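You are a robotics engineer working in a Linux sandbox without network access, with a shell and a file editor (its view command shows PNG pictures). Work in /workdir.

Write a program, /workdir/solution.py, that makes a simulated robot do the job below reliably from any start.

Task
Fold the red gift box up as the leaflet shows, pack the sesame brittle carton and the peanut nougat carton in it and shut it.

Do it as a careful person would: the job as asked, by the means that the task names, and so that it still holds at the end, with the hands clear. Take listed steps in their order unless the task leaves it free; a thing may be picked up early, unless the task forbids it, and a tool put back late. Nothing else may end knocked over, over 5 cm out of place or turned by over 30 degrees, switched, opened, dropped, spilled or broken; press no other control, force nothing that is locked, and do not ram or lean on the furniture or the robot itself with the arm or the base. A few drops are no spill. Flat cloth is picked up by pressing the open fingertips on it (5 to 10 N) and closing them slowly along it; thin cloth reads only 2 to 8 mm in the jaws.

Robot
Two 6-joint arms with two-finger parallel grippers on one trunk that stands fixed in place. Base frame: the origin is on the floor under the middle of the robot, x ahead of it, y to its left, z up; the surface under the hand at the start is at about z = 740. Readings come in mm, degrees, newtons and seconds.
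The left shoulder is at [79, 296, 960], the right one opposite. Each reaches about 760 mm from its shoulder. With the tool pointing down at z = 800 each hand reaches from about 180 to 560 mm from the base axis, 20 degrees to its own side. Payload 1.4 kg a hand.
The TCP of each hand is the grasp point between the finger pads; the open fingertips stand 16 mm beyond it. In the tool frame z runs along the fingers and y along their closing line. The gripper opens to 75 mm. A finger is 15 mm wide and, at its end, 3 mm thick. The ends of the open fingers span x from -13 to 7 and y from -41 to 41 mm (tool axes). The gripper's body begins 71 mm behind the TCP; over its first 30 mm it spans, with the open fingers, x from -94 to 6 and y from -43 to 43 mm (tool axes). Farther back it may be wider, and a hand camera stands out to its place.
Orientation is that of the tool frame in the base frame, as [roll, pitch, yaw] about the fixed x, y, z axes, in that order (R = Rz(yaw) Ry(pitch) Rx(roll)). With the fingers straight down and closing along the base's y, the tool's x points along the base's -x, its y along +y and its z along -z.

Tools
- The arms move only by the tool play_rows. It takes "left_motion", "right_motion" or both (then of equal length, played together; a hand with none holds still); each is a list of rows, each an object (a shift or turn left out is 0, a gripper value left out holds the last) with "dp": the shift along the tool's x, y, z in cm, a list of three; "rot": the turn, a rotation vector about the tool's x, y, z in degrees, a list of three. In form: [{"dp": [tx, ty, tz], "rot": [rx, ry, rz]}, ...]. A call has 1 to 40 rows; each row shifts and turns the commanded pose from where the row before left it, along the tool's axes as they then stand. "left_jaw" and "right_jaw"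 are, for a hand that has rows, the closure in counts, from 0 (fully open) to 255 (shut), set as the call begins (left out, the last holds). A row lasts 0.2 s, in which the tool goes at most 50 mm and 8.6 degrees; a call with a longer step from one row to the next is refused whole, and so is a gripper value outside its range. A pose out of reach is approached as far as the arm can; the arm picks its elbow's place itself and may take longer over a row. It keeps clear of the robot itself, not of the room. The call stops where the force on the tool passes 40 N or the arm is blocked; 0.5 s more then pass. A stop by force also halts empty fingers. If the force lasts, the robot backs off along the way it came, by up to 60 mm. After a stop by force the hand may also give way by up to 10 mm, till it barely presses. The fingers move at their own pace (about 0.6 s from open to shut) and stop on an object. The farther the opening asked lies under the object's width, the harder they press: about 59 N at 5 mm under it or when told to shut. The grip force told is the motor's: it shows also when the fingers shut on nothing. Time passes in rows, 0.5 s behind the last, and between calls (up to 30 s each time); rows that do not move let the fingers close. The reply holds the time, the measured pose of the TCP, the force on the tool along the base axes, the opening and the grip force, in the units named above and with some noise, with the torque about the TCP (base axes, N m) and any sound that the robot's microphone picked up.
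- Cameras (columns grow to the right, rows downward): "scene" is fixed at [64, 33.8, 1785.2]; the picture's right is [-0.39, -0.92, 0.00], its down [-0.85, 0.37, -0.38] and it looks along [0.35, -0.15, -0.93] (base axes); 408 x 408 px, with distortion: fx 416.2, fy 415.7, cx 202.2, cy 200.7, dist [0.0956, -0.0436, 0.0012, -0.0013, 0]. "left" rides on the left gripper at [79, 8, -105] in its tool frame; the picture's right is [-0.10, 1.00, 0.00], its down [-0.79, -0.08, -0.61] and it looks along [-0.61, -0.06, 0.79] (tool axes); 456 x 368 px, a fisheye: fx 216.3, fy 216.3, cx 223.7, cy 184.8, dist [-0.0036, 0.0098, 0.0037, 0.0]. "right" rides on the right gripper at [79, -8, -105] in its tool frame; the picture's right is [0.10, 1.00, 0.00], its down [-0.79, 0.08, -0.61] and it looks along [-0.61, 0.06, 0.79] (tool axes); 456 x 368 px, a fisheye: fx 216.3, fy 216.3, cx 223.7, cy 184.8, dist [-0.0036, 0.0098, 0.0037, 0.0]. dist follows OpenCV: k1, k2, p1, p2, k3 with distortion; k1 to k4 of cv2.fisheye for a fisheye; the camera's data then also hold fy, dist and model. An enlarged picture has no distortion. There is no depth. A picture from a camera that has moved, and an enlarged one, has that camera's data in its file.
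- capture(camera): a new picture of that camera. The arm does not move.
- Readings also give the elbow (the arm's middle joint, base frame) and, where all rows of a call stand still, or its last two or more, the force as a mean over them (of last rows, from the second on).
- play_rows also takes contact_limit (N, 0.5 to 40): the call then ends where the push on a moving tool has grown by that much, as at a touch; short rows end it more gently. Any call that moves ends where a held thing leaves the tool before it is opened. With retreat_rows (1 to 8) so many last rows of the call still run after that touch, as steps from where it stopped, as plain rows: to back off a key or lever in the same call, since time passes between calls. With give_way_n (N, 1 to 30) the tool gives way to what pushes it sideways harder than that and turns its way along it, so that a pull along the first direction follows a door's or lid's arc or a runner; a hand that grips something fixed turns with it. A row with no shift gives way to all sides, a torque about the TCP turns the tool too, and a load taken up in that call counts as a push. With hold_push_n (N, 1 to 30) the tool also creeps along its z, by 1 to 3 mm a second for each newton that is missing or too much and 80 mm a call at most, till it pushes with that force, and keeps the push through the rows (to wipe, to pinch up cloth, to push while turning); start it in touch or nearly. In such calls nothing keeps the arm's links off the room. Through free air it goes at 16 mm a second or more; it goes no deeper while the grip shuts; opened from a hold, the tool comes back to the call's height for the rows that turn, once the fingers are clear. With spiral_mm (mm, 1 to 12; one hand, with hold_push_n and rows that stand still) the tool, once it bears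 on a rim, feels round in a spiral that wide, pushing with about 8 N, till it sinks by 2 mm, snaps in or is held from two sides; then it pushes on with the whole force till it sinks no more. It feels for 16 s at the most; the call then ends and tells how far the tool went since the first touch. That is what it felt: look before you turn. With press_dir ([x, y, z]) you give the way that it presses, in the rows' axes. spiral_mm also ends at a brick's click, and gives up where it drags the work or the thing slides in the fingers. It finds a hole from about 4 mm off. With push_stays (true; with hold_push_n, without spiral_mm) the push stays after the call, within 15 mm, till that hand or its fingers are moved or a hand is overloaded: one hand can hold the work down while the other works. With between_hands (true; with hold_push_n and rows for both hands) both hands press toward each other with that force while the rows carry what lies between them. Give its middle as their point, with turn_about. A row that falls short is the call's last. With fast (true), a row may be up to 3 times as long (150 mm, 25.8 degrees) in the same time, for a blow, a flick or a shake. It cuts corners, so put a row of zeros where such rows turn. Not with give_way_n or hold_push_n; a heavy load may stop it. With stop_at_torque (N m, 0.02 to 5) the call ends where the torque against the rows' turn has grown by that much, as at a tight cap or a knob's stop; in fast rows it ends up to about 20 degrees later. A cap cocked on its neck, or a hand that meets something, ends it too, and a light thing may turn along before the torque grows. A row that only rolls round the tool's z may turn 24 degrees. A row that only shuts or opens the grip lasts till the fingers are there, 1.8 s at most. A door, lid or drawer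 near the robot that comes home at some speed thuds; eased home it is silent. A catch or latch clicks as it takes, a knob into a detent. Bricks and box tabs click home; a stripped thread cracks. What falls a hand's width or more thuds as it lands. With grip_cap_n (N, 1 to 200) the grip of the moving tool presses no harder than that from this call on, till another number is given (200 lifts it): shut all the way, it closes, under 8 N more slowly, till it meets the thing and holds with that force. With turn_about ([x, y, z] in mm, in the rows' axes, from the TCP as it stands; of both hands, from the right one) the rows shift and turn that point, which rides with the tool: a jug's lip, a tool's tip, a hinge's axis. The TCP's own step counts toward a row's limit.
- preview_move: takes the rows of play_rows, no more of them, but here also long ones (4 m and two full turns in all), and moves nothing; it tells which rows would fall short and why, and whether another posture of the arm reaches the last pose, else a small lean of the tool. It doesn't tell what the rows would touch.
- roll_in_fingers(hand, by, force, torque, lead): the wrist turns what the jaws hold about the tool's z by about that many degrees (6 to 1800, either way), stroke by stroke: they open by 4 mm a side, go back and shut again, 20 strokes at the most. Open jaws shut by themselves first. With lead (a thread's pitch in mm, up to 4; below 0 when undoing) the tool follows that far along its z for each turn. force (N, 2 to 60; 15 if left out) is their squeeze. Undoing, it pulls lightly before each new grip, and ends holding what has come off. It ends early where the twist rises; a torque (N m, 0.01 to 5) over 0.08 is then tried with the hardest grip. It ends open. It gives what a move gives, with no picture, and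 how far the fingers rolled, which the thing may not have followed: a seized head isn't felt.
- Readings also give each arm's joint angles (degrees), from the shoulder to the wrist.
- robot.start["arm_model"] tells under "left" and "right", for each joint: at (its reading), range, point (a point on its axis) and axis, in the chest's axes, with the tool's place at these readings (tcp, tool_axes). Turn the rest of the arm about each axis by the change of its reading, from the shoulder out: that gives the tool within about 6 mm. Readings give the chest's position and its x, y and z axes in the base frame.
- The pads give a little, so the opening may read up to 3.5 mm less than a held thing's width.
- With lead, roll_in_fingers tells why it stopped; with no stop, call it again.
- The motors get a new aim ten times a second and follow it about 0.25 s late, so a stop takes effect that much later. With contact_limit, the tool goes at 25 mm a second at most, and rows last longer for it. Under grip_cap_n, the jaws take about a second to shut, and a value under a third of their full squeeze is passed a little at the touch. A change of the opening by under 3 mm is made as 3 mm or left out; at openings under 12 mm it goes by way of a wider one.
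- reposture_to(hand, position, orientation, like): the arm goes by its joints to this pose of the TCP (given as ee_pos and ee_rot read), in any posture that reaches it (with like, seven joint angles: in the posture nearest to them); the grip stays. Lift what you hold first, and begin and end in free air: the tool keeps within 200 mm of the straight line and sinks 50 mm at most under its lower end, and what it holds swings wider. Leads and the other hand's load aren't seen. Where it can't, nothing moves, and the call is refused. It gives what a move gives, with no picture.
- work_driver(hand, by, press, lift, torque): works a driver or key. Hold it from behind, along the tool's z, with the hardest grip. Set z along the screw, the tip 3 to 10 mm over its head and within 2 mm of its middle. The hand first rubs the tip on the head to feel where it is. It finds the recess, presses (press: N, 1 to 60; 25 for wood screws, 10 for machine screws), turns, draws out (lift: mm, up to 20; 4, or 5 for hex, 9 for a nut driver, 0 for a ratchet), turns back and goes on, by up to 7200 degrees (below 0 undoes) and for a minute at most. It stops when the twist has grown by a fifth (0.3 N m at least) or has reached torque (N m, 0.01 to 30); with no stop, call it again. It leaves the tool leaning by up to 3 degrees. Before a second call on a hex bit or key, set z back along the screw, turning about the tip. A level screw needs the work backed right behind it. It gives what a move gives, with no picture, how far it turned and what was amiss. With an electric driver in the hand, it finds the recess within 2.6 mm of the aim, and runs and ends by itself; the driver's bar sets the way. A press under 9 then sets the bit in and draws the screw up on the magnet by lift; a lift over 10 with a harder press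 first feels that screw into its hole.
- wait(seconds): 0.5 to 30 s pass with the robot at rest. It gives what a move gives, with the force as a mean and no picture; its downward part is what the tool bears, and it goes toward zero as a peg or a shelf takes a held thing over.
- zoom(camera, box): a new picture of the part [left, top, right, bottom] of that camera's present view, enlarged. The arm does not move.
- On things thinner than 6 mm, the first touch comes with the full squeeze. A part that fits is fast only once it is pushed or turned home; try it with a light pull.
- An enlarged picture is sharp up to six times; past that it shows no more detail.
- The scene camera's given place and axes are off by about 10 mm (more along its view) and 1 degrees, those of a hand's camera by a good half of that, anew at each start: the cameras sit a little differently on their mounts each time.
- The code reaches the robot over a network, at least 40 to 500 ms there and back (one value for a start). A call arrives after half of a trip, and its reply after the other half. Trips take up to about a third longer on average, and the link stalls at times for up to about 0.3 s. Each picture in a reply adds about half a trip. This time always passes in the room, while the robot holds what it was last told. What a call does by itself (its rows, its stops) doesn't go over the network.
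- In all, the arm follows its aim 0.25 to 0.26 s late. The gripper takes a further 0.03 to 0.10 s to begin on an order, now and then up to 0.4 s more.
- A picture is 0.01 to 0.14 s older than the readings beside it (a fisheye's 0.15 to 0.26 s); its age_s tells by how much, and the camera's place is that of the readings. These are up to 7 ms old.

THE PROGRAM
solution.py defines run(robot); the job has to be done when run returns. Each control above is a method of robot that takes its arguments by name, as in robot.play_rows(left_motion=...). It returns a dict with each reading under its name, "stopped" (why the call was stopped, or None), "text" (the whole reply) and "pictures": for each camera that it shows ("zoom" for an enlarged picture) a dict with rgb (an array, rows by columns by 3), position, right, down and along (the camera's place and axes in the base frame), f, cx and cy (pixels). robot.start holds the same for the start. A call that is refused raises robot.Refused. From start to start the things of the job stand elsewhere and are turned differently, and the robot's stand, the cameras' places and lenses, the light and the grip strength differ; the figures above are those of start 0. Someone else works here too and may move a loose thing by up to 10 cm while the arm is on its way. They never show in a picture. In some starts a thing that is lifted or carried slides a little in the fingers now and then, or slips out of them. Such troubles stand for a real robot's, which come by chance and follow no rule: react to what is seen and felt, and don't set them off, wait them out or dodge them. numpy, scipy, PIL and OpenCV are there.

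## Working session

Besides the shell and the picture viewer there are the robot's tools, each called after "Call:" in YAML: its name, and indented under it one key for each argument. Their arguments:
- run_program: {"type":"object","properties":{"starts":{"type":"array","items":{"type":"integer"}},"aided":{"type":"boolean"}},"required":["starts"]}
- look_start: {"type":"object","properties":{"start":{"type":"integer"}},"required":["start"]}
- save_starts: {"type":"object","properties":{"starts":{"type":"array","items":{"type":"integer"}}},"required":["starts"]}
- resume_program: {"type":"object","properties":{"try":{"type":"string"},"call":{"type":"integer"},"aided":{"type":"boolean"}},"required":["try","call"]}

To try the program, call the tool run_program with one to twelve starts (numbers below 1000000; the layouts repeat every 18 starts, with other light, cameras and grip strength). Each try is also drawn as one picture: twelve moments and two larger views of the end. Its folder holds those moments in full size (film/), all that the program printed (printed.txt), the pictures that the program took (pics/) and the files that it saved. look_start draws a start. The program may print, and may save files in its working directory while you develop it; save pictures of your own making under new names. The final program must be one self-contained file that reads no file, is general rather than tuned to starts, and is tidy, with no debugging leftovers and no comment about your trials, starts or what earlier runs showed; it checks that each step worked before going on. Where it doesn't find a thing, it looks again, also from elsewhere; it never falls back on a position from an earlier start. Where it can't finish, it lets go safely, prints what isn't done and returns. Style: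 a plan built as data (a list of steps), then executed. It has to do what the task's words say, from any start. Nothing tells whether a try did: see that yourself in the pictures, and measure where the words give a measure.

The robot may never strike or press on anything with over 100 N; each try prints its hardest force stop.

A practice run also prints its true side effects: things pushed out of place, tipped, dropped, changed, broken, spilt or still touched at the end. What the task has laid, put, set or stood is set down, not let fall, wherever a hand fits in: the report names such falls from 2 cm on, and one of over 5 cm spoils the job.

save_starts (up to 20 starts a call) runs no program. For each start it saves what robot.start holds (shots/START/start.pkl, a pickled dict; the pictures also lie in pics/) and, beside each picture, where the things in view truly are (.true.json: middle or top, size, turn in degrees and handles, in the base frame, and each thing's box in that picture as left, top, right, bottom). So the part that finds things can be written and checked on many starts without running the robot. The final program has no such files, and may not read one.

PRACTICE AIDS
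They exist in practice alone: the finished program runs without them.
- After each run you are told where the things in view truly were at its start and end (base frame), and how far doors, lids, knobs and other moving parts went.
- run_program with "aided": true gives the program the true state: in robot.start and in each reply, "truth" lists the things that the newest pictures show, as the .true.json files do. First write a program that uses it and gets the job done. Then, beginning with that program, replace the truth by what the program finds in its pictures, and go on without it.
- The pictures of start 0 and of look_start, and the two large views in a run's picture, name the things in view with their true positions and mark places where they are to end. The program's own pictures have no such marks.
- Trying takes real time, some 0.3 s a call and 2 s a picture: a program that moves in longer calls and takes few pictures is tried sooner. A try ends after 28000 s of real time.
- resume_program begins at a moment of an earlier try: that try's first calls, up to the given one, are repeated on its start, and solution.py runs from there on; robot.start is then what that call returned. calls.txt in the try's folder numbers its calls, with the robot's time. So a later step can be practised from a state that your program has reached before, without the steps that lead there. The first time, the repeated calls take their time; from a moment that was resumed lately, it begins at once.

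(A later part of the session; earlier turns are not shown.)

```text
truly, parts that move: red gift box front wall turns from 90 (shut) to 0 (open) degrees: -0 at the start, -0 to 145.4 on the way, 89.1 at the end; red gift box right outer wall turns from 90 (shut) to 0 (open) degrees: -0 at the start, -2.1 to 90.5 on the way, 89.5 at the end; red gift box right front ear turns from 90 (shut) to 0 (open) degrees: -0 at the start, -8.9 to 159.8 on the way, 89.5 at the end; red gift box back wall turns from 90 (shut) to 0 (open) degrees: 0 at the start, -0.2 to 91.3 on the way, 91.3 at the end; red gift box right wall top turns from 90 (shut) to 0 (open) degrees: -0 at the start, -0.2 to 103.4 on the way, 88.2 at the end; red gift box right back ear turns from 90 (shut) to 0 (open) degrees: 0 at the start, -46 to 166.9 on the way, 89.5 at the end; red gift box left inner wall turns from 90 (shut) to 0 (open) degrees: -0 at the start, -0.2 to 109.9 on the way, 91.3 at the end; red gift box right inner wall turns from 90 (shut) to 0 (open) degrees: -0 at the start, -0 to 107.7 on the way, 91 at the end
OK step 20 t=1250 real=1291

start 2012: the program ran to its end; ended at 1058 s after 544 calls; force stops 0; side effects: none; picture: runs/085_start2012/film.png
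truly, at the start (base frame, mm): red gift box middle [423.0, 9.0, 741.0], turned -83.0 degrees; sesame brittle carton middle [407.0, 273.0, 749.0], turned 161.0 degrees; red gift box inside top [427.0, 10.0, 742.0], turned -83.0 degrees; peanut nougat carton middle [515.0, 232.0, 749.0], turned -90.0 degrees; price ticket middle [436.0, -440.0, 768.0], turned -90.0 degrees; ticket rest middle [435.0, -440.0, 749.0], turned -90.0 degrees; catch cup middle [385.0, -548.0, 757.0], turned -82.0 degrees; wheel housing middle [515.0, -540.0, 783.0], turned -96.0 degrees; red gift box left inner wall middle [403.0, 177.0, 741.0], turned to 0.0 degrees (shut 90.0, open 0.0); red gift box left wall top middle [406.0, 147.0, 741.0], turned to 0.0 degrees (shut 90.0, open 0.0); red gift box left front ear middle [331.0, 98.0, 741.0], turned to -0.0 degrees (shut 90.0, open 0.0); dispenser stand middle [483.0, -680.0, 790.0], turned -90.0 degrees; red gift box left outer wall middle [410.0, 116.0, 741.0], turned to -0.0 degrees (shut 90.0, open 0.0); green lead middle [422.0, 440.0, 742.0]; red gift box left back ear middle [491.0, 117.0, 741.0], turned to 0.0 degrees (shut 90.0, open 0.0); red gift box right inner wall middle [444.0, -159.0, 741.0], turned to 0.0 degrees (shut 90.0, open 0.0)
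truly, at the end (base frame, mm): red gift box middle [345.0, -3.0, 741.0], turned -89.0 degrees; red gift box right wall top middle [347.0, -79.0, 799.0], turned to 87.5 degrees (shut 90.0, open 0.0); red gift box left wall top middle [344.0, 73.0, 799.0], turned to 87.9 degrees (shut 90.0, open 0.0); red gift box right outer wall middle [347.0, -81.0, 770.0], turned to 89.5 degrees (shut 90.0, open 0.0); red gift box left outer wall middle [344.0, 76.0, 770.0], turned to 89.5 degrees (shut 90.0, open 0.0); red gift box right inner wall middle [347.0, -76.0, 771.0], turned to 91.8 degrees (shut 90.0, open 0.0); red gift box left inner wall middle [344.0, 71.0, 771.0], turned to 91.4 degrees (shut 90.0, open 0.0); red gift box right back ear middle [376.0, -78.0, 768.0], turned to 89.5 degrees (shut 90.0, open 0.0); red gift box lid middle [345.0, -3.0, 797.0], turned to 90.9 degrees (shut 90.0, open 0.0); red gift box front wall middle [291.0, -4.0, 770.0], turned to 89.1 degrees (shut 90.0, open 0.0); red gift box back wall middle [398.0, -2.0, 770.0], turned to 91.3 degrees (shut 90.0, open 0.0); price ticket middle [436.0, -440.0, 768.0], turned -90.0 degrees; ticket rest middle [435.0, -440.0, 749.0], turned -90.0 degrees; green lead middle [422.0, 440.0, 742.0]; green round plug middle [542.0, 418.0, 746.0], turned -90.0 degrees; catch cup middle [385.0, -548.0, 757.0], turned -82.0 degrees
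truly, parts that move: red gift box left inner wall turns from 90 (shut) to 0 (open) degrees: 0 at the start, -0.1 to 111 on the way, 91.4 at the end; red gift box left wall top turns from 90 (shut) to 0 (open) degrees: 0 at the start, -0.5 to 100.1 on the way, 87.9 at the end; red gift box left front ear turns from 90 (shut) to 0 (open) degrees: -0 at the start, -7.8 to 161.7 on the way, 89.5 at the end; red gift box left outer wall turns from 90 (shut) to 0 (open) degrees: -0 at the start, -2.4 to 90.5 on the way, 89.5 at the end; red gift box left back ear turns from 90 (shut) to 0 (open) degrees: 0 at the start, -57.6 to 158.7 on the way, 89.5 at the end; red gift box right inner wall turns from 90 (shut) to 0 (open) degrees: 0 at the start, -0.1 to 111.4 on the way, 91.8 at the end; red gift box right front ear turns from 90 (shut) to 0 (open) degrees: -0 at the start, -7.9 to 161.8 on the way, 89.5 at the end; red gift box right wall top turns from 90 (shut) to 0 (open) degrees: 0 at the start, -0.3 to 102.9 on the way, 87.5 at the end
OK step 20 t=1058 real=1161

start 2013: the program ran to its end; ended at 1220 s after 546 calls; force stops 0; side effects: none; picture: runs/085_start2013/film.png
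truly, at the start (base frame, mm): red gift box middle [343.0, -192.0, 741.0], turned -88.0 degrees; sesame brittle carton middle [295.0, 74.0, 749.0], turned -57.0 degrees; red gift box inside top [347.0, -192.0, 742.0], turned -88.0 degrees; peanut nougat carton middle [427.0, 17.0, 749.0], turned 129.0 degrees; purple flat plug middle [441.0, 372.0, 745.0], turned -90.0 degrees; purple lead middle [322.0, 350.0, 742.0]; purple round plug middle [442.0, 328.0, 746.0], turned -90.0 degrees; red gift box right front ear middle [266.0, -295.0, 741.0], turned to -0.0 degrees (shut 90.0, open 0.0); red gift box right outer wall middle [347.0, -300.0, 741.0], turned to -0.0 degrees (shut 90.0, open 0.0); red gift box front wall middle [261.0, -195.0, 741.0], turned to 0.0 degrees (shut 90.0, open 0.0); green flat plug middle [441.0, 262.0, 745.0], turned -90.0 degrees; red gift box right wall top middle [348.0, -331.0, 741.0], turned to 0.0 degrees (shut 90.0, open 0.0); red gift box right inner wall middle [350.0, -362.0, 741.0], turned to 0.0 degrees (shut 90.0, open 0.0); red gift box right back ear middle [428.0, -288.0, 741.0], turned to 0.0 degrees (shut 90.0, open 0.0); red gift box back wall middle [426.0, -189.0, 741.0], turned to -0.0 degrees (shut 90.0, open 0.0); green lead middle [322.0, 240.0, 742.0]
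truly, at the end (base frame, mm): sesame brittle carton middle [379.0, -13.0, 751.0], turned -96.0 degrees; red gift box inside top [351.0, -11.0, 742.0], turned -96.0 degrees; peanut nougat carton middle [325.0, -8.0, 751.0], turned 83.0 degrees; red gift box right wall top middle [339.0, -86.0, 799.0], turned to 88.4 degrees (shut 90.0, open 0.0); red gift box left wall top middle [355.0, 66.0, 799.0], turned to 88.8 degrees (shut 90.0, open 0.0); red gift box right lid wing middle [338.0, -80.0, 776.0], turned to 88.9 degrees (shut 90.0, open 0.0); red gift box right outer wall middle [339.0, -88.0, 770.0], turned to 89.5 degrees (shut 90.0, open 0.0); red gift box right inner wall middle [339.0, -83.0, 771.0], turned to 90.9 degrees (shut 90.0, open 0.0); red gift box left outer wall middle [356.0, 68.0, 770.0], turned to 89.5 degrees (shut 90.0, open 0.0); red gift box left inner wall middle [355.0, 63.0, 771.0], turned to 90.5 degrees (shut 90.0, open 0.0); green lead middle [322.0, 240.0, 742.0]; red gift box lid middle [347.0, -10.0, 798.0], turned to 89.8 degrees (shut 90.0, open 0.0); red gift box front wall middle [293.0, -4.0, 770.0], turned to 89.1 degrees (shut 90.0, open 0.0); green round plug middle [442.0, 218.0, 746.0], turned -90.0 degrees; green flat plug middle [441.0, 262.0, 745.0], turned -90.0 degrees; purple lead middle [322.0, 350.0, 742.0]
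truly, parts that move: red gift box right front ear turns from 90 (shut) to 0 (open) degrees: -0 at the start, -9.6 to 159.7 on the way, 89.5 at the end; red gift box right outer wall turns from 90 (shut) to 0 (open) degrees: -0 at the start, -2.9 to 90.5 on the way, 89.5 at the end; red gift box front wall turns from 90 (shut) to 0 (open) degrees: 0 at the start, 0 to 145.7 on the way, 89.1 at the end; red gift box right wall top turns from 90 (shut) to 0 (open) degrees: 0 at the start, -0.5 to 103.1 on the way, 88.4 at the end; red gift box right inner wall turns from 90 (shut) to 0 (open) degrees: 0 at the start, 0 to 111.4 on the way, 90.9 at the end; red gift box right back ear turns from 90 (shut) to 0 (open) degrees: 0 at the start, -47.9 to 164.4 on the way, 89.5 at the end; red gift box back wall turns from 90 (shut) to 0 (open) degrees: -0 at the start, -0.2 to 91.5 on the way, 91.3 at the end; red gift box left outer wall turns from 90 (shut) to 0 (open) degrees: -0 at the start, -0.9 to 90.5 on the way, 89.5 at the end
OK step 20 t=1218 real=1318

start 2015: the program ran to its end; ended at 1232 s after 573 calls; force stops 0; side effects: none; picture: runs/085_start2015/film.png
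truly, at the start (base frame, mm): red gift box middle [289.0, -119.0, 741.0], turned -109.0 degrees; sesame brittle carton middle [324.0, 192.0, 749.0], turned -29.0 degrees; red gift box inside top [293.0, -120.0, 742.0], turned -109.0 degrees; peanut nougat carton middle [545.0, 104.0, 749.0], turned 67.0 degrees; purple lead middle [322.0, 400.0, 742.0]; purple flat plug middle [441.0, 422.0, 745.0], turned -90.0 degrees; red gift box back wall middle [367.0, -146.0, 741.0], turned to -0.0 degrees (shut 90.0, open 0.0); red gift box right outer wall middle [253.0, -220.0, 741.0], turned to -0.0 degrees (shut 90.0, open 0.0); purple round plug middle [442.0, 378.0, 746.0], turned -90.0 degrees; red gift box right back ear middle [332.0, -239.0, 741.0], turned to 0.0 degrees (shut 90.0, open 0.0); red gift box front wall middle [211.0, -91.0, 741.0], turned to 0.0 degrees (shut 90.0, open 0.0); red gift box right wall top middle [243.0, -249.0, 741.0], turned to 0.0 degrees (shut 90.0, open 0.0); red gift box right front ear middle [179.0, -185.0, 741.0], turned to -0.0 degrees (shut 90.0, open 0.0); red gift box left outer wall middle [325.0, -17.0, 741.0], turned to -0.0 degrees (shut 90.0, open 0.0); red gift box right inner wall middle [232.0, -278.0, 741.0], turned to 0.0 degrees (shut 90.0, open 0.0); red gift box left back ear middle [398.0, -52.0, 741.0], turned to 0.0 degrees (shut 90.0, open 0.0)
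truly, at the end (base frame, mm): red gift box middle [354.0, -3.0, 741.0], turned -91.0 degrees; red gift box inside top [358.0, -3.0, 742.0], turned -91.0 degrees; red gift box right wall top middle [353.0, -79.0, 799.0], turned to 87.9 degrees (shut 90.0, open 0.0); red gift box left wall top middle [355.0, 73.0, 799.0], turned to 87.7 degrees (shut 90.0, open 0.0); red gift box right lid wing middle [352.0, -74.0, 776.0], turned to 88.9 degrees (shut 90.0, open 0.0); red gift box right outer wall middle [353.0, -82.0, 770.0], turned to 89.5 degrees (shut 90.0, open 0.0); red gift box left front ear middle [325.0, 73.0, 769.0], turned to 89.5 degrees (shut 90.0, open 0.0); red gift box right inner wall middle [353.0, -77.0, 771.0], turned to 91.4 degrees (shut 90.0, open 0.0); red gift box left outer wall middle [355.0, 75.0, 770.0], turned to 89.5 degrees (shut 90.0, open 0.0); red gift box left inner wall middle [355.0, 70.0, 771.0], turned to 91.6 degrees (shut 90.0, open 0.0); red gift box lid middle [354.0, -3.0, 798.0], turned to 89.7 degrees (shut 90.0, open 0.0); red gift box front wall middle [300.0, -3.0, 770.0], turned to 89.1 degrees (shut 90.0, open 0.0); green lead middle [322.0, 290.0, 742.0]; green round plug middle [442.0, 268.0, 746.0], turned -90.0 degrees; green flat plug middle [441.0, 312.0, 745.0], turned -90.0 degrees; purple lead middle [322.0, 400.0, 742.0]
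truly, parts that move: red gift box back wall turns from 90 (shut) to 0 (open) degrees: -0 at the start, -0.2 to 91.6 on the way, 91.3 at the end; red gift box right outer wall turns from 90 (shut) to 0 (open) degrees: -0 at the start, -2 to 90.5 on the way, 89.5 at the end; red gift box right back ear turns from 90 (shut) to 0 (open) degrees: 0 at the start, -31.8 to 162.2 on the way, 89.5 at the end; red gift box front wall turns from 90 (shut) to 0 (open) degrees: 0 at the start, 0 to 144.3 on the way, 89.1 at the end; red gift box right wall top turns from 90 (shut) to 0 (open) degrees: 0 at the start, -0.3 to 103.2 on the way, 87.9 at the end; red gift box right front ear turns from 90 (shut) to 0 (open) degrees: -0 at the start, -6.9 to 160.6 on the way, 89.5 at the end; red gift box left outer wall turns from 90 (shut) to 0 (open) degrees: -0 at the start, -1.6 to 90.5 on the way, 89.5 at the end; red gift box right inner wall turns from 90 (shut) to 0 (open) degrees: 0 at the start, 0 to 105.8 on the way, 91.4 at the end
OK step 20 t=1231 real=1352

start 2017: the program ran to its end; ended at 1185 s after 688 calls; force stops 0; side effects: none; picture: runs/085_start2017/film.png
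truly, at the start (base frame, mm): red gift box middle [292.0, -57.0, 741.0], turned -81.0 degrees; sesame brittle carton middle [280.0, 253.0, 749.0], turned -171.0 degrees; red gift box inside top [296.0, -56.0, 742.0], turned -81.0 degrees; peanut nougat carton middle [453.0, 182.0, 749.0], turned -118.0 degrees; red gift box back wall middle [373.0, -44.0, 741.0], turned to -0.0 degrees (shut 90.0, open 0.0); red gift box right back ear middle [388.0, -142.0, 741.0], turned to 0.0 degrees (shut 90.0, open 0.0); red gift box right outer wall middle [309.0, -163.0, 741.0], turned to -0.0 degrees (shut 90.0, open 0.0); red gift box front wall middle [211.0, -70.0, 741.0], turned to 0.0 degrees (shut 90.0, open 0.0); red gift box right wall top middle [314.0, -194.0, 741.0], turned to 0.0 degrees (shut 90.0, open 0.0); red gift box lid middle [454.0, -31.0, 741.0], turned to -0.0 degrees (shut 90.0, open 0.0); red gift box left back ear middle [356.0, 54.0, 741.0], turned to 0.0 degrees (shut 90.0, open 0.0); red gift box right front ear middle [228.0, -168.0, 741.0], turned to -0.0 degrees (shut 90.0, open 0.0); red gift box left outer wall middle [275.0, 49.0, 741.0], turned to -0.0 degrees (shut 90.0, open 0.0); red gift box right lid wing middle [470.0, -121.0, 741.0], turned to 0.0 degrees (shut 90.0, open 0.0); red gift box right inner wall middle [319.0, -224.0, 741.0], turned to 0.0 degrees (shut 90.0, open 0.0); red gift box left wall top middle [270.0, 80.0, 741.0], turned to 0.0 degrees (shut 90.0, open 0.0)
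truly, at the end (base frame, mm): red gift box middle [374.0, -21.0, 741.0], turned -93.0 degrees; sesame brittle carton middle [304.0, 296.0, 749.0], turned 179.0 degrees; red gift box inside top [378.0, -21.0, 742.0], turned -93.0 degrees; peanut nougat carton middle [514.0, 225.0, 749.0], turned 150.0 degrees; red gift box right inner wall middle [367.0, -163.0, 806.0], turned to 0.9 degrees (shut 90.0, open 0.0); red gift box right wall top middle [368.0, -143.0, 783.0], turned to 5.2 degrees (shut 90.0, open 0.0); red gift box left wall top middle [378.0, 55.0, 799.0], turned to 96.0 degrees (shut 90.0, open 0.0); red gift box right lid wing middle [437.0, -115.0, 852.0], turned to 21.3 degrees (shut 90.0, open 0.0); red gift box left lid wing middle [454.0, 67.0, 849.0], turned to 0.0 degrees (shut 90.0, open 0.0); red gift box right front ear middle [341.0, -96.0, 768.0], turned to 87.7 degrees (shut 90.0, open 0.0); red gift box right outer wall middle [369.0, -121.0, 761.0], turned to 43.2 degrees (shut 90.0, open 0.0); red gift box left outer wall middle [378.0, 57.0, 770.0], turned to 89.6 degrees (shut 90.0, open 0.0); red gift box left inner wall middle [378.0, 53.0, 770.0], turned to 84.2 degrees (shut 90.0, open 0.0); red gift box right back ear middle [401.0, -100.0, 769.0], turned to 85.2 degrees (shut 90.0, open 0.0); red gift box lid middle [449.0, -25.0, 848.0], turned to -20.4 degrees (shut 90.0, open 0.0); red gift box front wall middle [321.0, -18.0, 770.0], turned to 91.0 degrees (shut 90.0, open 0.0)
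truly, parts that move: red gift box back wall turns from 90 (shut) to 0 (open) degrees: -0 at the start, -0.2 to 92.1 on the way, 88.7 at the end; red gift box right back ear turns from 90 (shut) to 0 (open) degrees: 0 at the start, -43.7 to 165.5 on the way, 85.2 at the end; red gift box right outer wall turns from 90 (shut) to 0 (open) degrees: -0 at the start, -1.2 to 90.5 on the way, 43.2 at the end; red gift box front wall turns from 90 (shut) to 0 (open) degrees: 0 at the start, 0 to 144.8 on the way, 91 at the end; red gift box right wall top turns from 90 (shut) to 0 (open) degrees: 0 at the start, -0.3 to 17.6 on the way, 5.2 at the end; red gift box lid turns from 90 (shut) to 0 (open) degrees: -0 at the start, -39.8 to 16 on the way, -20.4 at the end; red gift box left back ear turns from 90 (shut) to 0 (open) degrees: 0 at the start, -43.7 to 158.6 on the way, 89.5 at the end; red gift box right front ear turns from 90 (shut) to 0 (open) degrees: -0 at the start, -7.7 to 161.2 on the way, 87.7 at the end
FAILED step 13 t=1185 real=1487 roll the left inner wall in: Setback('a move fell short (out of reach)') | again 13 | roll the left inner wall in: Setback('the tabs did not click') | again 13 | roll the left inner wall in: Setback('the tabs did not click') | again 13 | roll the left inner wall in: Setback('the tabs did not click') | again 13 | roll the left inner wall in: Setback('the tabs did not click')

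start 2019: the program ran to its end; ended at 1346 s after 598 calls; force stops 0; side effects: none; picture: runs/085_start2019/film.png
truly, at the start (base frame, mm): red gift box middle [336.0, -95.0, 741.0], turned -116.0 degrees; sesame brittle carton middle [476.0, 72.0, 750.0], turned -6.0 degrees; red gift box inside top [339.0, -97.0, 742.0], turned -116.0 degrees; peanut nougat carton middle [455.0, 179.0, 749.0], turned 102.0 degrees; purple flat plug middle [391.0, 522.0, 745.0], turned -90.0 degrees; purple round plug middle [392.0, 478.0, 746.0], turned -90.0 degrees; purple lead middle [272.0, 500.0, 742.0]; red gift box right outer wall middle [289.0, -192.0, 741.0], turned to -0.0 degrees (shut 90.0, open 0.0); red gift box front wall middle [262.0, -59.0, 741.0], turned to -0.0 degrees (shut 90.0, open 0.0); red gift box right front ear middle [219.0, -149.0, 741.0], turned to -0.0 degrees (shut 90.0, open 0.0); red gift box back wall middle [410.0, -131.0, 741.0], turned to 0.0 degrees (shut 90.0, open 0.0); red gift box right wall top middle [275.0, -220.0, 741.0], turned to -0.0 degrees (shut 90.0, open 0.0); green flat plug middle [391.0, 412.0, 745.0], turned -90.0 degrees; red gift box right back ear middle [365.0, -220.0, 741.0], turned to 0.0 degrees (shut 90.0, open 0.0); red gift box right inner wall middle [261.0, -248.0, 741.0], turned to -0.0 degrees (shut 90.0, open 0.0); green lead middle [272.0, 390.0, 742.0]
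truly, at the end (base frame, mm): red gift box middle [359.0, 0.0, 741.0], turned -93.0 degrees; red gift box inside top [363.0, 0.0, 742.0], turned -93.0 degrees; red gift box right wall top middle [356.0, -76.0, 799.0], turned to 88.5 degrees (shut 90.0, open 0.0); red gift box left wall top middle [363.0, 76.0, 799.0], turned to 87.7 degrees (shut 90.0, open 0.0); red gift box right lid wing middle [355.0, -70.0, 777.0], turned to 88.9 degrees (shut 90.0, open 0.0); red gift box right outer wall middle [356.0, -78.0, 770.0], turned to 89.5 degrees (shut 90.0, open 0.0); red gift box left front ear middle [332.0, 78.0, 769.0], turned to 89.5 degrees (shut 90.0, open 0.0); red gift box left outer wall middle [363.0, 79.0, 770.0], turned to 89.5 degrees (shut 90.0, open 0.0); red gift box left inner wall middle [363.0, 74.0, 771.0], turned to 91.5 degrees (shut 90.0, open 0.0); red gift box left back ear middle [392.0, 75.0, 768.0], turned to 89.5 degrees (shut 90.0, open 0.0); red gift box lid middle [359.0, 0.0, 798.0], turned to 89.5 degrees (shut 90.0, open 0.0); red gift box front wall middle [306.0, 3.0, 770.0], turned to 89.1 degrees (shut 90.0, open 0.0); green round plug middle [392.0, 368.0, 746.0], turned -90.0 degrees; green lead middle [272.0, 390.0, 742.0]; green flat plug middle [391.0, 412.0, 745.0], turned -90.0 degrees; purple lead middle [272.0, 500.0, 742.0]
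truly, parts that move: red gift box right outer wall turns from 90 (shut) to 0 (open) degrees: -0 at the start, -1.1 to 90.5 on the way, 89.5 at the end; red gift box front wall turns from 90 (shut) to 0 (open) degrees: -0 at the start, -0 to 145.3 on the way, 89.1 at the end; red gift box right front ear turns from 90 (shut) to 0 (open) degrees: -0 at the start, -8.7 to 160.7 on the way, 89.5 at the end; red gift box back wall turns from 90 (shut) to 0 (open) degrees: 0 at the start, -0.5 to 102.1 on the way, 91.3 at the end; red gift box right wall top turns from 90 (shut) to 0 (open) degrees: -0 at the start, -0.3 to 103.4 on the way, 88.5 at the end; red gift box right back ear turns from 90 (shut) to 0 (open) degrees: 0 at the start, -25.9 to 159.3 on the way, 89.5 at the end; red gift box right inner wall turns from 90 (shut) to 0 (open) degrees: -0 at the start, -0 to 102.1 on the way, 90.8 at the end; red gift box right lid wing turns from 90 (shut) to 0 (open) degrees: 0 at the start, 0 to 108.2 on the way, 88.9 at the end
OK step 20 t=1344 real=1447

start 2014: the program ran to its end; ended at 1269 s after 642 calls; force stops 0; side effects: none; picture: runs/085_start2014/film.png
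truly, at the start (base frame, mm): red gift box middle [307.0, -94.0, 741.0], turned -55.0 degrees; sesame brittle carton middle [457.0, 134.0, 750.0], turned -90.0 degrees; red gift box inside top [311.0, -92.0, 742.0], turned -55.0 degrees; peanut nougat carton middle [363.0, 185.0, 749.0], turned -85.0 degrees; purple flat plug middle [391.0, 522.0, 745.0], turned -90.0 degrees; purple lead middle [272.0, 500.0, 742.0]; purple round plug middle [392.0, 478.0, 746.0], turned -90.0 degrees; green flat plug middle [391.0, 412.0, 745.0], turned -90.0 degrees; green lead middle [272.0, 390.0, 742.0]; green round plug middle [392.0, 368.0, 746.0], turned -90.0 degrees; red gift box front wall middle [240.0, -141.0, 741.0], turned to -0.0 degrees (shut 90.0, open 0.0); red gift box left front ear middle [184.0, -59.0, 741.0], turned to 0.0 degrees (shut 90.0, open 0.0); red gift box left outer wall middle [246.0, -6.0, 741.0], turned to 0.0 degrees (shut 90.0, open 0.0); red gift box left wall top middle [228.0, 20.0, 741.0], turned to -0.0 degrees (shut 90.0, open 0.0); red gift box back wall middle [375.0, -47.0, 741.0], turned to -0.0 degrees (shut 90.0, open 0.0); red gift box right front ear middle [298.0, -222.0, 741.0], turned to -0.0 degrees (shut 90.0, open 0.0)
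truly, at the end (base frame, mm): red gift box middle [357.0, -6.0, 741.0], turned -90.0 degrees; red gift box right wall top middle [357.0, -82.0, 799.0], turned to 88.0 degrees (shut 90.0, open 0.0); red gift box left wall top middle [357.0, 70.0, 799.0], turned to 88.2 degrees (shut 90.0, open 0.0); red gift box right lid wing middle [356.0, -76.0, 776.0], turned to 88.9 degrees (shut 90.0, open 0.0); red gift box right outer wall middle [357.0, -84.0, 770.0], turned to 89.5 degrees (shut 90.0, open 0.0); red gift box right inner wall middle [357.0, -79.0, 771.0], turned to 91.3 degrees (shut 90.0, open 0.0); red gift box left outer wall middle [357.0, 73.0, 770.0], turned to 89.5 degrees (shut 90.0, open 0.0); red gift box left inner wall middle [357.0, 68.0, 771.0], turned to 91.1 degrees (shut 90.0, open 0.0); red gift box right back ear middle [386.0, -82.0, 768.0], turned to 89.5 degrees (shut 90.0, open 0.0); red gift box lid middle [357.0, -6.0, 798.0], turned to 89.8 degrees (shut 90.0, open 0.0); red gift box front wall middle [303.0, -6.0, 770.0], turned to 89.1 degrees (shut 90.0, open 0.0); red gift box back wall middle [410.0, -6.0, 770.0], turned to 91.3 degrees (shut 90.0, open 0.0); green lead middle [272.0, 390.0, 742.0]; gift box leaflet middle [669.0, -27.0, 873.0], turned -80.0 degrees; purple lead middle [272.0, 500.0, 742.0]; wheel housing middle [365.0, -590.0, 783.0], turned -96.0 degrees
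truly, parts that move: red gift box front wall turns from 90 (shut) to 0 (open) degrees: -0 at the start, -0 to 145.1 on the way, 89.1 at the end; red gift box left front ear turns from 90 (shut) to 0 (open) degrees: 0 at the start, -8.2 to 160.3 on the way, 89.5 at the end; red gift box left outer wall turns from 90 (shut) to 0 (open) degrees: 0 at the start, -1.2 to 90.5 on the way, 89.5 at the end; red gift box left wall top turns from 90 (shut) to 0 (open) degrees: -0 at the start, -0.5 to 100.2 on the way, 88.2 at the end; red gift box back wall turns from 90 (shut) to 0 (open) degrees: -0 at the start, -0.2 to 102.3 on the way, 91.3 at the end; red gift box right front ear turns from 90 (shut) to 0 (open) degrees: -0 at the start, -8.2 to 159.9 on the way, 89.5 at the end; red gift box right outer wall turns from 90 (shut) to 0 (open) degrees: -0 at the start, -0.9 to 90.5 on the way, 89.5 at the end; red gift box right wall top turns from 90 (shut) to 0 (open) degrees: -0 at the start, -0.3 to 103.5 on the way, 88 at the end
OK step 20 t=1268 real=1416

start 2005: the program ran to its end; ended at 1050 s after 570 calls; force stops 0; side effects: none; picture: runs/085_start2005/film.png
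truly, at the start (base frame, mm): red gift box middle [437.0, -29.0, 741.0], turned 131.0 degrees; sesame brittle carton middle [384.0, 239.0, 749.0], turned -18.0 degrees; red gift box inside top [434.0, -32.0, 742.0], turned 131.0 degrees; peanut nougat carton middle [538.0, 170.0, 749.0], turned 22.0 degrees; price ticket middle [386.0, -440.0, 768.0], turned -90.0 degrees; red gift box right inner wall middle [326.0, 100.0, 741.0], turned to 0.0 degrees (shut 90.0, open 0.0); red gift box right front ear middle [433.0, 99.0, 741.0], turned to -0.0 degrees (shut 90.0, open 0.0); red gift box right wall top middle [346.0, 76.0, 741.0], turned to 0.0 degrees (shut 90.0, open 0.0); ticket rest middle [385.0, -440.0, 749.0], turned -90.0 degrees; catch cup middle [335.0, -548.0, 757.0], turned -82.0 degrees; red gift box right outer wall middle [367.0, 53.0, 741.0], turned to -0.0 degrees (shut 90.0, open 0.0); wheel housing middle [465.0, -540.0, 783.0], turned -96.0 degrees; green lead middle [372.0, 440.0, 742.0]; green round plug middle [492.0, 418.0, 746.0], turned -90.0 degrees; red gift box right back ear middle [311.0, -6.0, 741.0], turned to 0.0 degrees (shut 90.0, open 0.0); red gift box front wall middle [499.0, 24.0, 741.0], turned to 0.0 degrees (shut 90.0, open 0.0)
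truly, at the end (base frame, mm): red gift box middle [350.0, -13.0, 741.0], turned -87.0 degrees; red gift box left wall top middle [346.0, 63.0, 799.0], turned to 87.6 degrees (shut 90.0, open 0.0); red gift box right wall top middle [354.0, -90.0, 799.0], turned to 88.1 degrees (shut 90.0, open 0.0); red gift box right front ear middle [324.0, -91.0, 769.0], turned to 89.5 degrees (shut 90.0, open 0.0); red gift box left outer wall middle [346.0, 65.0, 770.0], turned to 89.5 degrees (shut 90.0, open 0.0); red gift box right lid wing middle [353.0, -84.0, 775.0], turned to 89.0 degrees (shut 90.0, open 0.0); red gift box right outer wall middle [354.0, -92.0, 770.0], turned to 89.5 degrees (shut 90.0, open 0.0); red gift box left inner wall middle [346.0, 60.0, 771.0], turned to 91.7 degrees (shut 90.0, open 0.0); red gift box right inner wall middle [354.0, -87.0, 771.0], turned to 91.2 degrees (shut 90.0, open 0.0); red gift box lid middle [350.0, -13.0, 797.0], turned to 90.9 degrees (shut 90.0, open 0.0); red gift box front wall middle [296.0, -16.0, 770.0], turned to 89.1 degrees (shut 90.0, open 0.0); price ticket middle [386.0, -440.0, 768.0], turned -90.0 degrees; ticket rest middle [385.0, -440.0, 749.0], turned -90.0 degrees; green lead middle [372.0, 440.0, 742.0]; green round plug middle [492.0, 418.0, 746.0], turned -90.0 degrees; catch cup middle [335.0, -548.0, 757.0], turned -82.0 degrees
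truly, parts that move: red gift box right inner wall turns from 90 (shut) to 0 (open) degrees: 0 at the start, 0 to 108.7 on the way, 91.2 at the end; red gift box right front ear turns from 90 (shut) to 0 (open) degrees: -0 at the start, -8.2 to 161.1 on the way, 89.5 at the end; red gift box right wall top turns from 90 (shut) to 0 (open) degrees: 0 at the start, -0.3 to 103.6 on the way, 88.1 at the end; red gift box right outer wall turns from 90 (shut) to 0 (open) degrees: -0 at the start, -1.9 to 90.5 on the way, 89.5 at the end; red gift box right back ear turns from 90 (shut) to 0 (open) degrees: 0 at the start, -45.3 to 165.8 on the way, 89.5 at the end; red gift box front wall turns from 90 (shut) to 0 (open) degrees: 0 at the start, 0 to 145 on the way, 89.1 at the end; red gift box left lid wing turns from 90 (shut) to 0 (open) degrees: 0 at the start, -0.2 to 106.6 on the way, 89 at the end; red gift box tuck flap turns from 90 (shut) to 0 (open) degrees: -0 at the start, -0.4 to 134.7 on the way, 88.6 at the end
OK step 20 t=1050 real=1220

start 2008: the program ran to its end; ended at 1092 s after 581 calls; force stops 0; side effects: none; picture: runs/085_start2008/film.png
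truly, at the start (base frame, mm): red gift box middle [435.0, -26.0, 741.0], turned 158.0 degrees; sesame brittle carton middle [254.0, 164.0, 749.0], turned -81.0 degrees; red gift box inside top [433.0, -30.0, 742.0], turned 158.0 degrees; peanut nougat carton middle [499.0, 225.0, 749.0], turned 158.0 degrees; red gift box right back ear middle [312.0, -63.0, 741.0], turned to 0.0 degrees (shut 90.0, open 0.0); red gift box right lid wing middle [287.0, -144.0, 741.0], turned to 0.0 degrees (shut 90.0, open 0.0); red gift box back wall middle [404.0, -102.0, 741.0], turned to -0.0 degrees (shut 90.0, open 0.0); red gift box right front ear middle [374.0, 87.0, 741.0], turned to -0.0 degrees (shut 90.0, open 0.0); red gift box right outer wall middle [336.0, 15.0, 741.0], turned to -0.0 degrees (shut 90.0, open 0.0); red gift box lid middle [373.0, -178.0, 741.0], turned to -0.0 degrees (shut 90.0, open 0.0); red gift box right wall top middle [307.0, 27.0, 741.0], turned to 0.0 degrees (shut 90.0, open 0.0); red gift box right inner wall middle [278.0, 39.0, 741.0], turned to 0.0 degrees (shut 90.0, open 0.0); red gift box front wall middle [466.0, 50.0, 741.0], turned to 0.0 degrees (shut 90.0, open 0.0); red gift box tuck flap middle [343.0, -250.0, 741.0], turned to -0.0 degrees (shut 90.0, open 0.0); red gift box left back ear middle [496.0, -139.0, 741.0], turned to 0.0 degrees (shut 90.0, open 0.0); red gift box left lid wing middle [457.0, -214.0, 741.0], turned to 0.0 degrees (shut 90.0, open 0.0)
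truly, at the end (base frame, mm): red gift box middle [344.0, -13.0, 741.0], turned -90.0 degrees; red gift box right wall top middle [344.0, -89.0, 799.0], turned to 88.5 degrees (shut 90.0, open 0.0); red gift box left wall top middle [345.0, 63.0, 799.0], turned to 87.8 degrees (shut 90.0, open 0.0); red gift box right outer wall middle [344.0, -92.0, 770.0], turned to 89.5 degrees (shut 90.0, open 0.0); red gift box left lid wing middle [344.0, 57.0, 775.0], turned to 89.0 degrees (shut 90.0, open 0.0); red gift box left outer wall middle [345.0, 66.0, 770.0], turned to 89.5 degrees (shut 90.0, open 0.0); red gift box right inner wall middle [344.0, -86.0, 771.0], turned to 90.7 degrees (shut 90.0, open 0.0); red gift box left inner wall middle [345.0, 60.0, 771.0], turned to 91.5 degrees (shut 90.0, open 0.0); red gift box left back ear middle [374.0, 63.0, 768.0], turned to 89.5 degrees (shut 90.0, open 0.0); red gift box lid middle [344.0, -13.0, 797.0], turned to 90.9 degrees (shut 90.0, open 0.0); red gift box front wall middle [291.0, -13.0, 770.0], turned to 89.1 degrees (shut 90.0, open 0.0); red gift box back wall middle [397.0, -13.0, 770.0], turned to 91.3 degrees (shut 90.0, open 0.0); green lead middle [322.0, 390.0, 742.0]; green round plug middle [442.0, 368.0, 746.0], turned -90.0 degrees; green flat plug middle [441.0, 412.0, 745.0], turned -90.0 degrees; price ticket middle [336.0, -490.0, 768.0], turned -90.0 degrees
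truly, parts that move: red gift box right back ear turns from 90 (shut) to 0 (open) degrees: 0 at the start, -45.5 to 167.4 on the way, 89.5 at the end; red gift box right lid wing turns from 90 (shut) to 0 (open) degrees: 0 at the start, 0 to 109.6 on the way, 89 at the end; red gift box back wall turns from 90 (shut) to 0 (open) degrees: -0 at the start, -0.6 to 92.1 on the way, 91.3 at the end; red gift box right front ear turns from 90 (shut) to 0 (open) degrees: -0 at the start, -8.1 to 164.2 on the way, 89.5 at the end; red gift box right outer wall turns from 90 (shut) to 0 (open) degrees: -0 at the start, -2.4 to 90.5 on the way, 89.5 at the end; red gift box lid turns from 90 (shut) to 0 (open) degrees: -0 at the start, -59.1 to 90.9 on the way, 90.9 at the end; red gift box right wall top turns from 90 (shut) to 0 (open) degrees: 0 at the start, -0.3 to 103.6 on the way, 88.5 at the end; red gift box right inner wall turns from 90 (shut) to 0 (open) degrees: 0 at the start, 0 to 110.5 on the way, 90.7 at the end
OK step 20 t=1091 real=1196 again 3

start 2000: the program ran to its end; ended at 1131 s after 570 calls; force stops 0; side effects: none; picture: runs/085_start2000/film.png
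truly, at the start (base frame, mm): red gift box middle [433.0, -195.0, 741.0], turned -114.0 degrees; sesame brittle carton middle [371.0, 37.0, 749.0], turned -6.0 degrees; red gift box inside top [436.0, -197.0, 742.0], turned -114.0 degrees; peanut nougat carton middle [554.0, 164.0, 749.0], turned 149.0 degrees; purple lead middle [422.0, 400.0, 742.0]; red gift box right front ear middle [319.0, -253.0, 741.0], turned to -0.0 degrees (shut 90.0, open 0.0); red gift box front wall middle [358.0, -162.0, 741.0], turned to 0.0 degrees (shut 90.0, open 0.0); red gift box right outer wall middle [389.0, -294.0, 741.0], turned to -0.0 degrees (shut 90.0, open 0.0); green lead middle [422.0, 290.0, 742.0]; red gift box right wall top middle [376.0, -322.0, 741.0], turned to 0.0 degrees (shut 90.0, open 0.0); red gift box right inner wall middle [364.0, -351.0, 741.0], turned to 0.0 degrees (shut 90.0, open 0.0); red gift box right back ear middle [466.0, -319.0, 741.0], turned to 0.0 degrees (shut 90.0, open 0.0); red gift box left front ear middle [399.0, -72.0, 741.0], turned to -0.0 degrees (shut 90.0, open 0.0); red gift box back wall middle [508.0, -229.0, 741.0], turned to -0.0 degrees (shut 90.0, open 0.0); purple flat plug middle [541.0, 422.0, 745.0], turned -90.0 degrees; purple round plug middle [542.0, 378.0, 746.0], turned -90.0 degrees
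truly, at the end (base frame, mm): sesame brittle carton middle [372.0, -9.0, 751.0], turned 90.0 degrees; red gift box right wall top middle [342.0, -80.0, 799.0], turned to 88.7 degrees (shut 90.0, open 0.0); red gift box left wall top middle [341.0, 73.0, 799.0], turned to 87.5 degrees (shut 90.0, open 0.0); red gift box left front ear middle [310.0, 73.0, 769.0], turned to 89.5 degrees (shut 90.0, open 0.0); red gift box right outer wall middle [342.0, -82.0, 770.0], turned to 89.5 degrees (shut 90.0, open 0.0); red gift box left outer wall middle [341.0, 75.0, 770.0], turned to 89.5 degrees (shut 90.0, open 0.0); red gift box right inner wall middle [342.0, -77.0, 771.0], turned to 90.6 degrees (shut 90.0, open 0.0); red gift box left inner wall middle [341.0, 70.0, 771.0], turned to 91.8 degrees (shut 90.0, open 0.0); red gift box lid middle [341.0, -3.0, 797.0], turned to 90.9 degrees (shut 90.0, open 0.0); red gift box front wall middle [287.0, -4.0, 770.0], turned to 89.1 degrees (shut 90.0, open 0.0); green lead middle [422.0, 290.0, 742.0]; green round plug middle [542.0, 268.0, 746.0], turned -90.0 degrees; purple lead middle [422.0, 400.0, 742.0]; green flat plug middle [541.0, 312.0, 745.0], turned -90.0 degrees; purple round plug middle [542.0, 378.0, 746.0], turned -90.0 degrees; purple flat plug middle [541.0, 422.0, 745.0], turned -90.0 degrees
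truly, parts that move: red gift box right front ear turns from 90 (shut) to 0 (open) degrees: -0 at the start, -10.4 to 160.5 on the way, 89.5 at the end; red gift box front wall turns from 90 (shut) to 0 (open) degrees: 0 at the start, 0 to 146.1 on the way, 89.1 at the end; red gift box right outer wall turns from 90 (shut) to 0 (open) degrees: -0 at the start, -2.5 to 90.5 on the way, 89.5 at the end; red gift box right wall top turns from 90 (shut) to 0 (open) degrees: 0 at the start, -0.3 to 103.4 on the way, 88.7 at the end; red gift box right inner wall turns from 90 (shut) to 0 (open) degrees: 0 at the start, 0 to 111.4 on the way, 90.6 at the end; red gift box right back ear turns from 90 (shut) to 0 (open) degrees: 0 at the start, -60.1 to 168.7 on the way, 89.5 at the end; red gift box left front ear turns from 90 (shut) to 0 (open) degrees: -0 at the start, -10.4 to 161.4 on the way, 89.5 at the end; red gift box back wall turns from 90 (shut) to 0 (open) degrees: -0 at the start, -0.3 to 93 on the way, 91.3 at the end
OK step 20 t=1130 real=1253
```

```bash
cd /workdir && n=$(grep -n "STEP 13" runs/085_start2017/log.txt | cut -d: -f1); tail -n +$n runs/085_start2017/log.txt | sed -E 's/<lock_side_wall:[0-9]+//; s/ +/ /g' | cut -c1-260 | head -48; grep -n "click" runs/085_start2017/log.txt | cut -c1-200 | head -3; grep -h "click\|snap" runs/08[45]*/log.txt | grep " mv " | awk '{print $4}' | sed 's/<.*//' | sort | uniq -c
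```

```text
 437 754 STEP 13 roll the left inner wall in
 438 756 mv pinch_front_wall:1586 r[ 46 -56 100] d[ 2 -1 -3] F[ 1 -1 1] o39.6 
 439 758 mv pinch_front_wall:1587 r[ 46 -56 37] d[ 1 -1 -1] F[1 0 2] o39.6 
 440 760 mv pinch:1576<pinch_front_wall:1588 r[ 46 -54 37] d[ 2 -2 -2] F[ 1 -2 1] o1.5 g51 
 441 760 look lock_side_wall:1837 l 0.98 [356.6 0. 270.4] back=75 lid=-19 lo=45 lt=-3 li=11 lfe=83 lbe=84 ro=46 rt=-7 ri=11 rfe=80 rbe=85 rw=22
 442 764 mv straighten_back_wall:1790 l[-79 33 40] d[-2 -1 -2] F[-1 -2 -1] o26.3 
 443 766 mv pinch:1576<straighten_back_wall:1791 l[-79 33 40] d[ 0 0 -2] F[-1 -1 1] o1.1 g51 
 444 768 mv pinch:1581<straighten_back_wall:1791 l[-79 33 40] d[ 0 0 -2] F[-1 -3 1] o1.5 g22 
 445 770 mv straighten_back_wall:1792 l[-73 23 33] d[ 1 0 -1] F[3 2 0] o1.5 g22 
 446 772 mv straighten_back_wall:1793 l[-73 23 33] d[ 1 -1 -2] F[ 2 3 -1] o25.5 
 447 773 mv straighten_back_wall:1794 l[-73 -2 83] d[-2 -1 0] F[-1 0 -2] o25.5 
 448 778 mv watch:1238<straighten_back_wall:1795 l[-150 -40 150] d[-1 0 2] F[1 1 0] o75.1 
 450 779 look straighten_back_wall:1796 l 0.93 [359.1 0.2 270.3] lid=-19 lo=45 lt=-5 li=13 lfe=82 lbe=84 ro=46 rt=-7 ri=11 rfe=80 rbe=85 rw=22
 451 783 mv roll_over:1827 l[-195 -18 55] d[-1 0 -1] F[-1 1 2] o51.1 
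 452 787 mv roll_over:1828 l[-84 -18 90] d[-2 -2 -3] F[-2 -3 0] o51.1 
 453 788 mv bend:1644<roll_over:1830 l[-72 -18 82] d[-2 -3 -5] F[-4 -4 0] o51.1 
 454 789 mv bend:1644<roll_over:1830 l[-64 -19 71] d[-3 -3 -5] F[-4 -3 2] o51.1 
 455 790 mv bend:1644<roll_over:1830 l[-60 -19 59] d[-3 -3 -3] F[-3 -1 3] o51.1 
 456 791 mv bend:1644<roll_over:1830 l[-61 -19 45] d[-1 -1 0] F[-1 -1 2] o51.1 
 457 792 mv bend:1644<roll_over:1830 l[-66 -19 34] d[ 1 -1 1] F[-2 -2 3] o51.1 
 458 793 mv roll_over:1831 l[-68 -20 20] d[-1 -5 -5] F[-1 -1 2] o27.4 
 459 795 mv press_tabs_home:1803 l[-76 -20 20] d[ 3 -3 -3] F[ 3 2 -2] o5.5 g51 
 460 796 mv press_tabs_home:1809 l[-76 -20 17] d[ 3 -3 -2] F[ 1 -1 3] o6.3 g9 
 461 799 mv press_tabs_home:1809 l[-76 -20 17] d[ 3 -6 -5] F[3 0 8] o6.3 g9 
 462 800 mv press_tabs_home:1809 l[-76 -20 17] d[ 2 -7 -8] F[ 3 0 10] o6.3 g9 
 463 802 mv press_tabs_home:1809 l[-76 -20 17] d[ 3 -9 -10] F[ 5 2 11] o6.3 g9 
 464 805 mv press_tabs_home:1817 l[-76 -20 7] d[ 3 -4 1] F[ 0 -1 5] o6.3 g9 ['heard: click, click']
 465 806 mv press_tabs_home:1818 l[-76 -20 7] d[ 3 -2 1] F[ 0 -1 1] o16.3 
 466 808 mv lock_side_wall:1847 l[-76 -20 20] d[7 4 6] F[ 0 0 -1] o16.3 
 467 810 mv press_tabs_home:1803 l[-76 -20 20] d[3 4 5] F[1 1 0] o5.9 g51 
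 468 811 mv press_tabs_home:1809 l[-76 -20 25] d[3 3 0] F[ 0 0 -1] o6.3 g13 
 469 814 mv press_tabs_home:1809 l[-76 -20 25] d[ 2 -1 -3] F[2 2 6] o6.3 g13 
 470 815 mv press_tabs_home:1809 l[-76 -20 25] d[ 2 -1 -3] F[ 2 1 10] o6.3 g12 
 471 817 mv press_tabs_home:1809 l[-76 -20 25] d[ 3 -2 -4] F[ 3 3 14] o6.3 g14 
 472 818 mv press_tabs_home:1809 l[-76 -20 25] d[ 2 -3 -5] F[ 4 1 14] o6.3 g13 
 473 820 mv press_tabs_home:1809 l[-76 -20 25] d[ 0 -9 -13] F[ 5 3 10] o6.7 g10 
 474 822 mv press_tabs_home:1809 l[-76 -20 25] d[ -3 -15 -19] F[4 2 9] o6.3 g9 
 475 825 mv press_tabs_home:1817 l[-76 -20 5] d[-3 -9 -2] F[ 0 -1 3] o6.3 g8 
 476 827 mv press_tabs_home:1818 l[-76 -20 5] d[-4 -7 -2] F[1 0 2] o16.3 
 477 828 mv lock_side_wall:1847 l[-76 -20 20] d[4 4 4] F[ 0 1 -2] o16.3 
 478 830 mv press_tabs_home:1803 l[-76 -20 20] d[0 4 3] F[1 1 0] o5.5 g51 
 479 832 mv press_tabs_home:1809 l[-76 -20 23] d[0 3 0] F[1 1 0] o6.3 g16 
 480 834 mv press_tabs_home:1809 l[-76 -20 23] d[-1 -1 -3] F[2 1 8] o6.3 g16 
 481 836 mv press_tabs_home:1809 l[-76 -20 23] d[-1 -2 -5] F[ 2 3 13] o6.3 g16 
 482 838 mv press_tabs_home:1809 l[-76 -20 23] d[ 0 -2 -5] F[ 3 2 16] o6.3 g16 
 483 839 mv press_tabs_home:1809 l[-76 -20 23] d[-2 -5 -7] F[ 3 2 17] o6.3 g15 
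 484 841 mv press_tabs_home:1809 l[-76 -20 23] d[ -2 -6 -11] F[ 5 4 16] o6.3 g14 
 485 842 mv press_tabs_home:1809 l[-76 -20 23] d[ -2 -7 -11] F[ 5 3 15] o6.3 g14 ["left hand out of reach, approached as far as the arm can: row 1 (row 1: the arm would meet the robot's body; short by 6.0 mm and 1.0 degrees)"]
368: 464  805   mv press_tabs_home:1817<lock_side_wall:1844  l[-76 -20   7] d[ 3 -4  1] F[ 0 -1  5] o6.3 g9  ['heard: click, click']
435: 534  924 !! roll the left inner wall in: Setback('the tabs did not click')
479: 580 1001 !! roll the left inner wall in: Setback('the tabs did not click')
     46 press_tabs_home:1809
      1 press_tabs_home:1817
```

```bash
cd /workdir && grep -n "clicks\|locked" src/*.py && grep -n "def press_tabs_home" src/j_job.py
```

```text
src/f_rig.py:61:        self.clicks = 0             # how many have been heard
src/f_rig.py:71:        self.clicks += reply.get('text', '').count('click')
src/g_find.py:116:        blocked = (self.free[:, ~self.aside] == 0) & (self.x > self.front + 330)[:, None] | (self.x == self.x[-1])[:, None]
src/g_find.py:117:        return np.percentile(self.x[np.argmax(blocked, 0)], 30)
src/j_job.py:14:        self.locked = set()         # sides whose tabs have clicked home
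src/j_job.py:189:        rig, clicks = self.rig, self.rig.clicks
src/j_job.py:197:                if rig.clicks == clicks and rig.felt(side)[2] > 8:
src/j_job.py:201:            if rig.clicks > clicks:
src/j_job.py:202:                self.locked.add(side)
src/j_job.py:207:        self.go({side: [here]}, jaws={side: 24 if side in self.locked else 16}, rest=4, grip_cap_n=200)
src/j_job.py:234:            if side in self.locked:
src/j_job.py:237:        self.go({side: [shifted(side_squeeze(z=95), y=-20)]}, jaws={side: 24 if side in self.locked else 40}, may_slide=True)
src/j_job.py:239:        if side not in self.locked:
src/y_plan.py:39:                  [side + ' outer', side + ' top', side + ' inner'], lambda job, side=side: side in job.locked)
187:    def press_tabs_home(self, side, grip):
```

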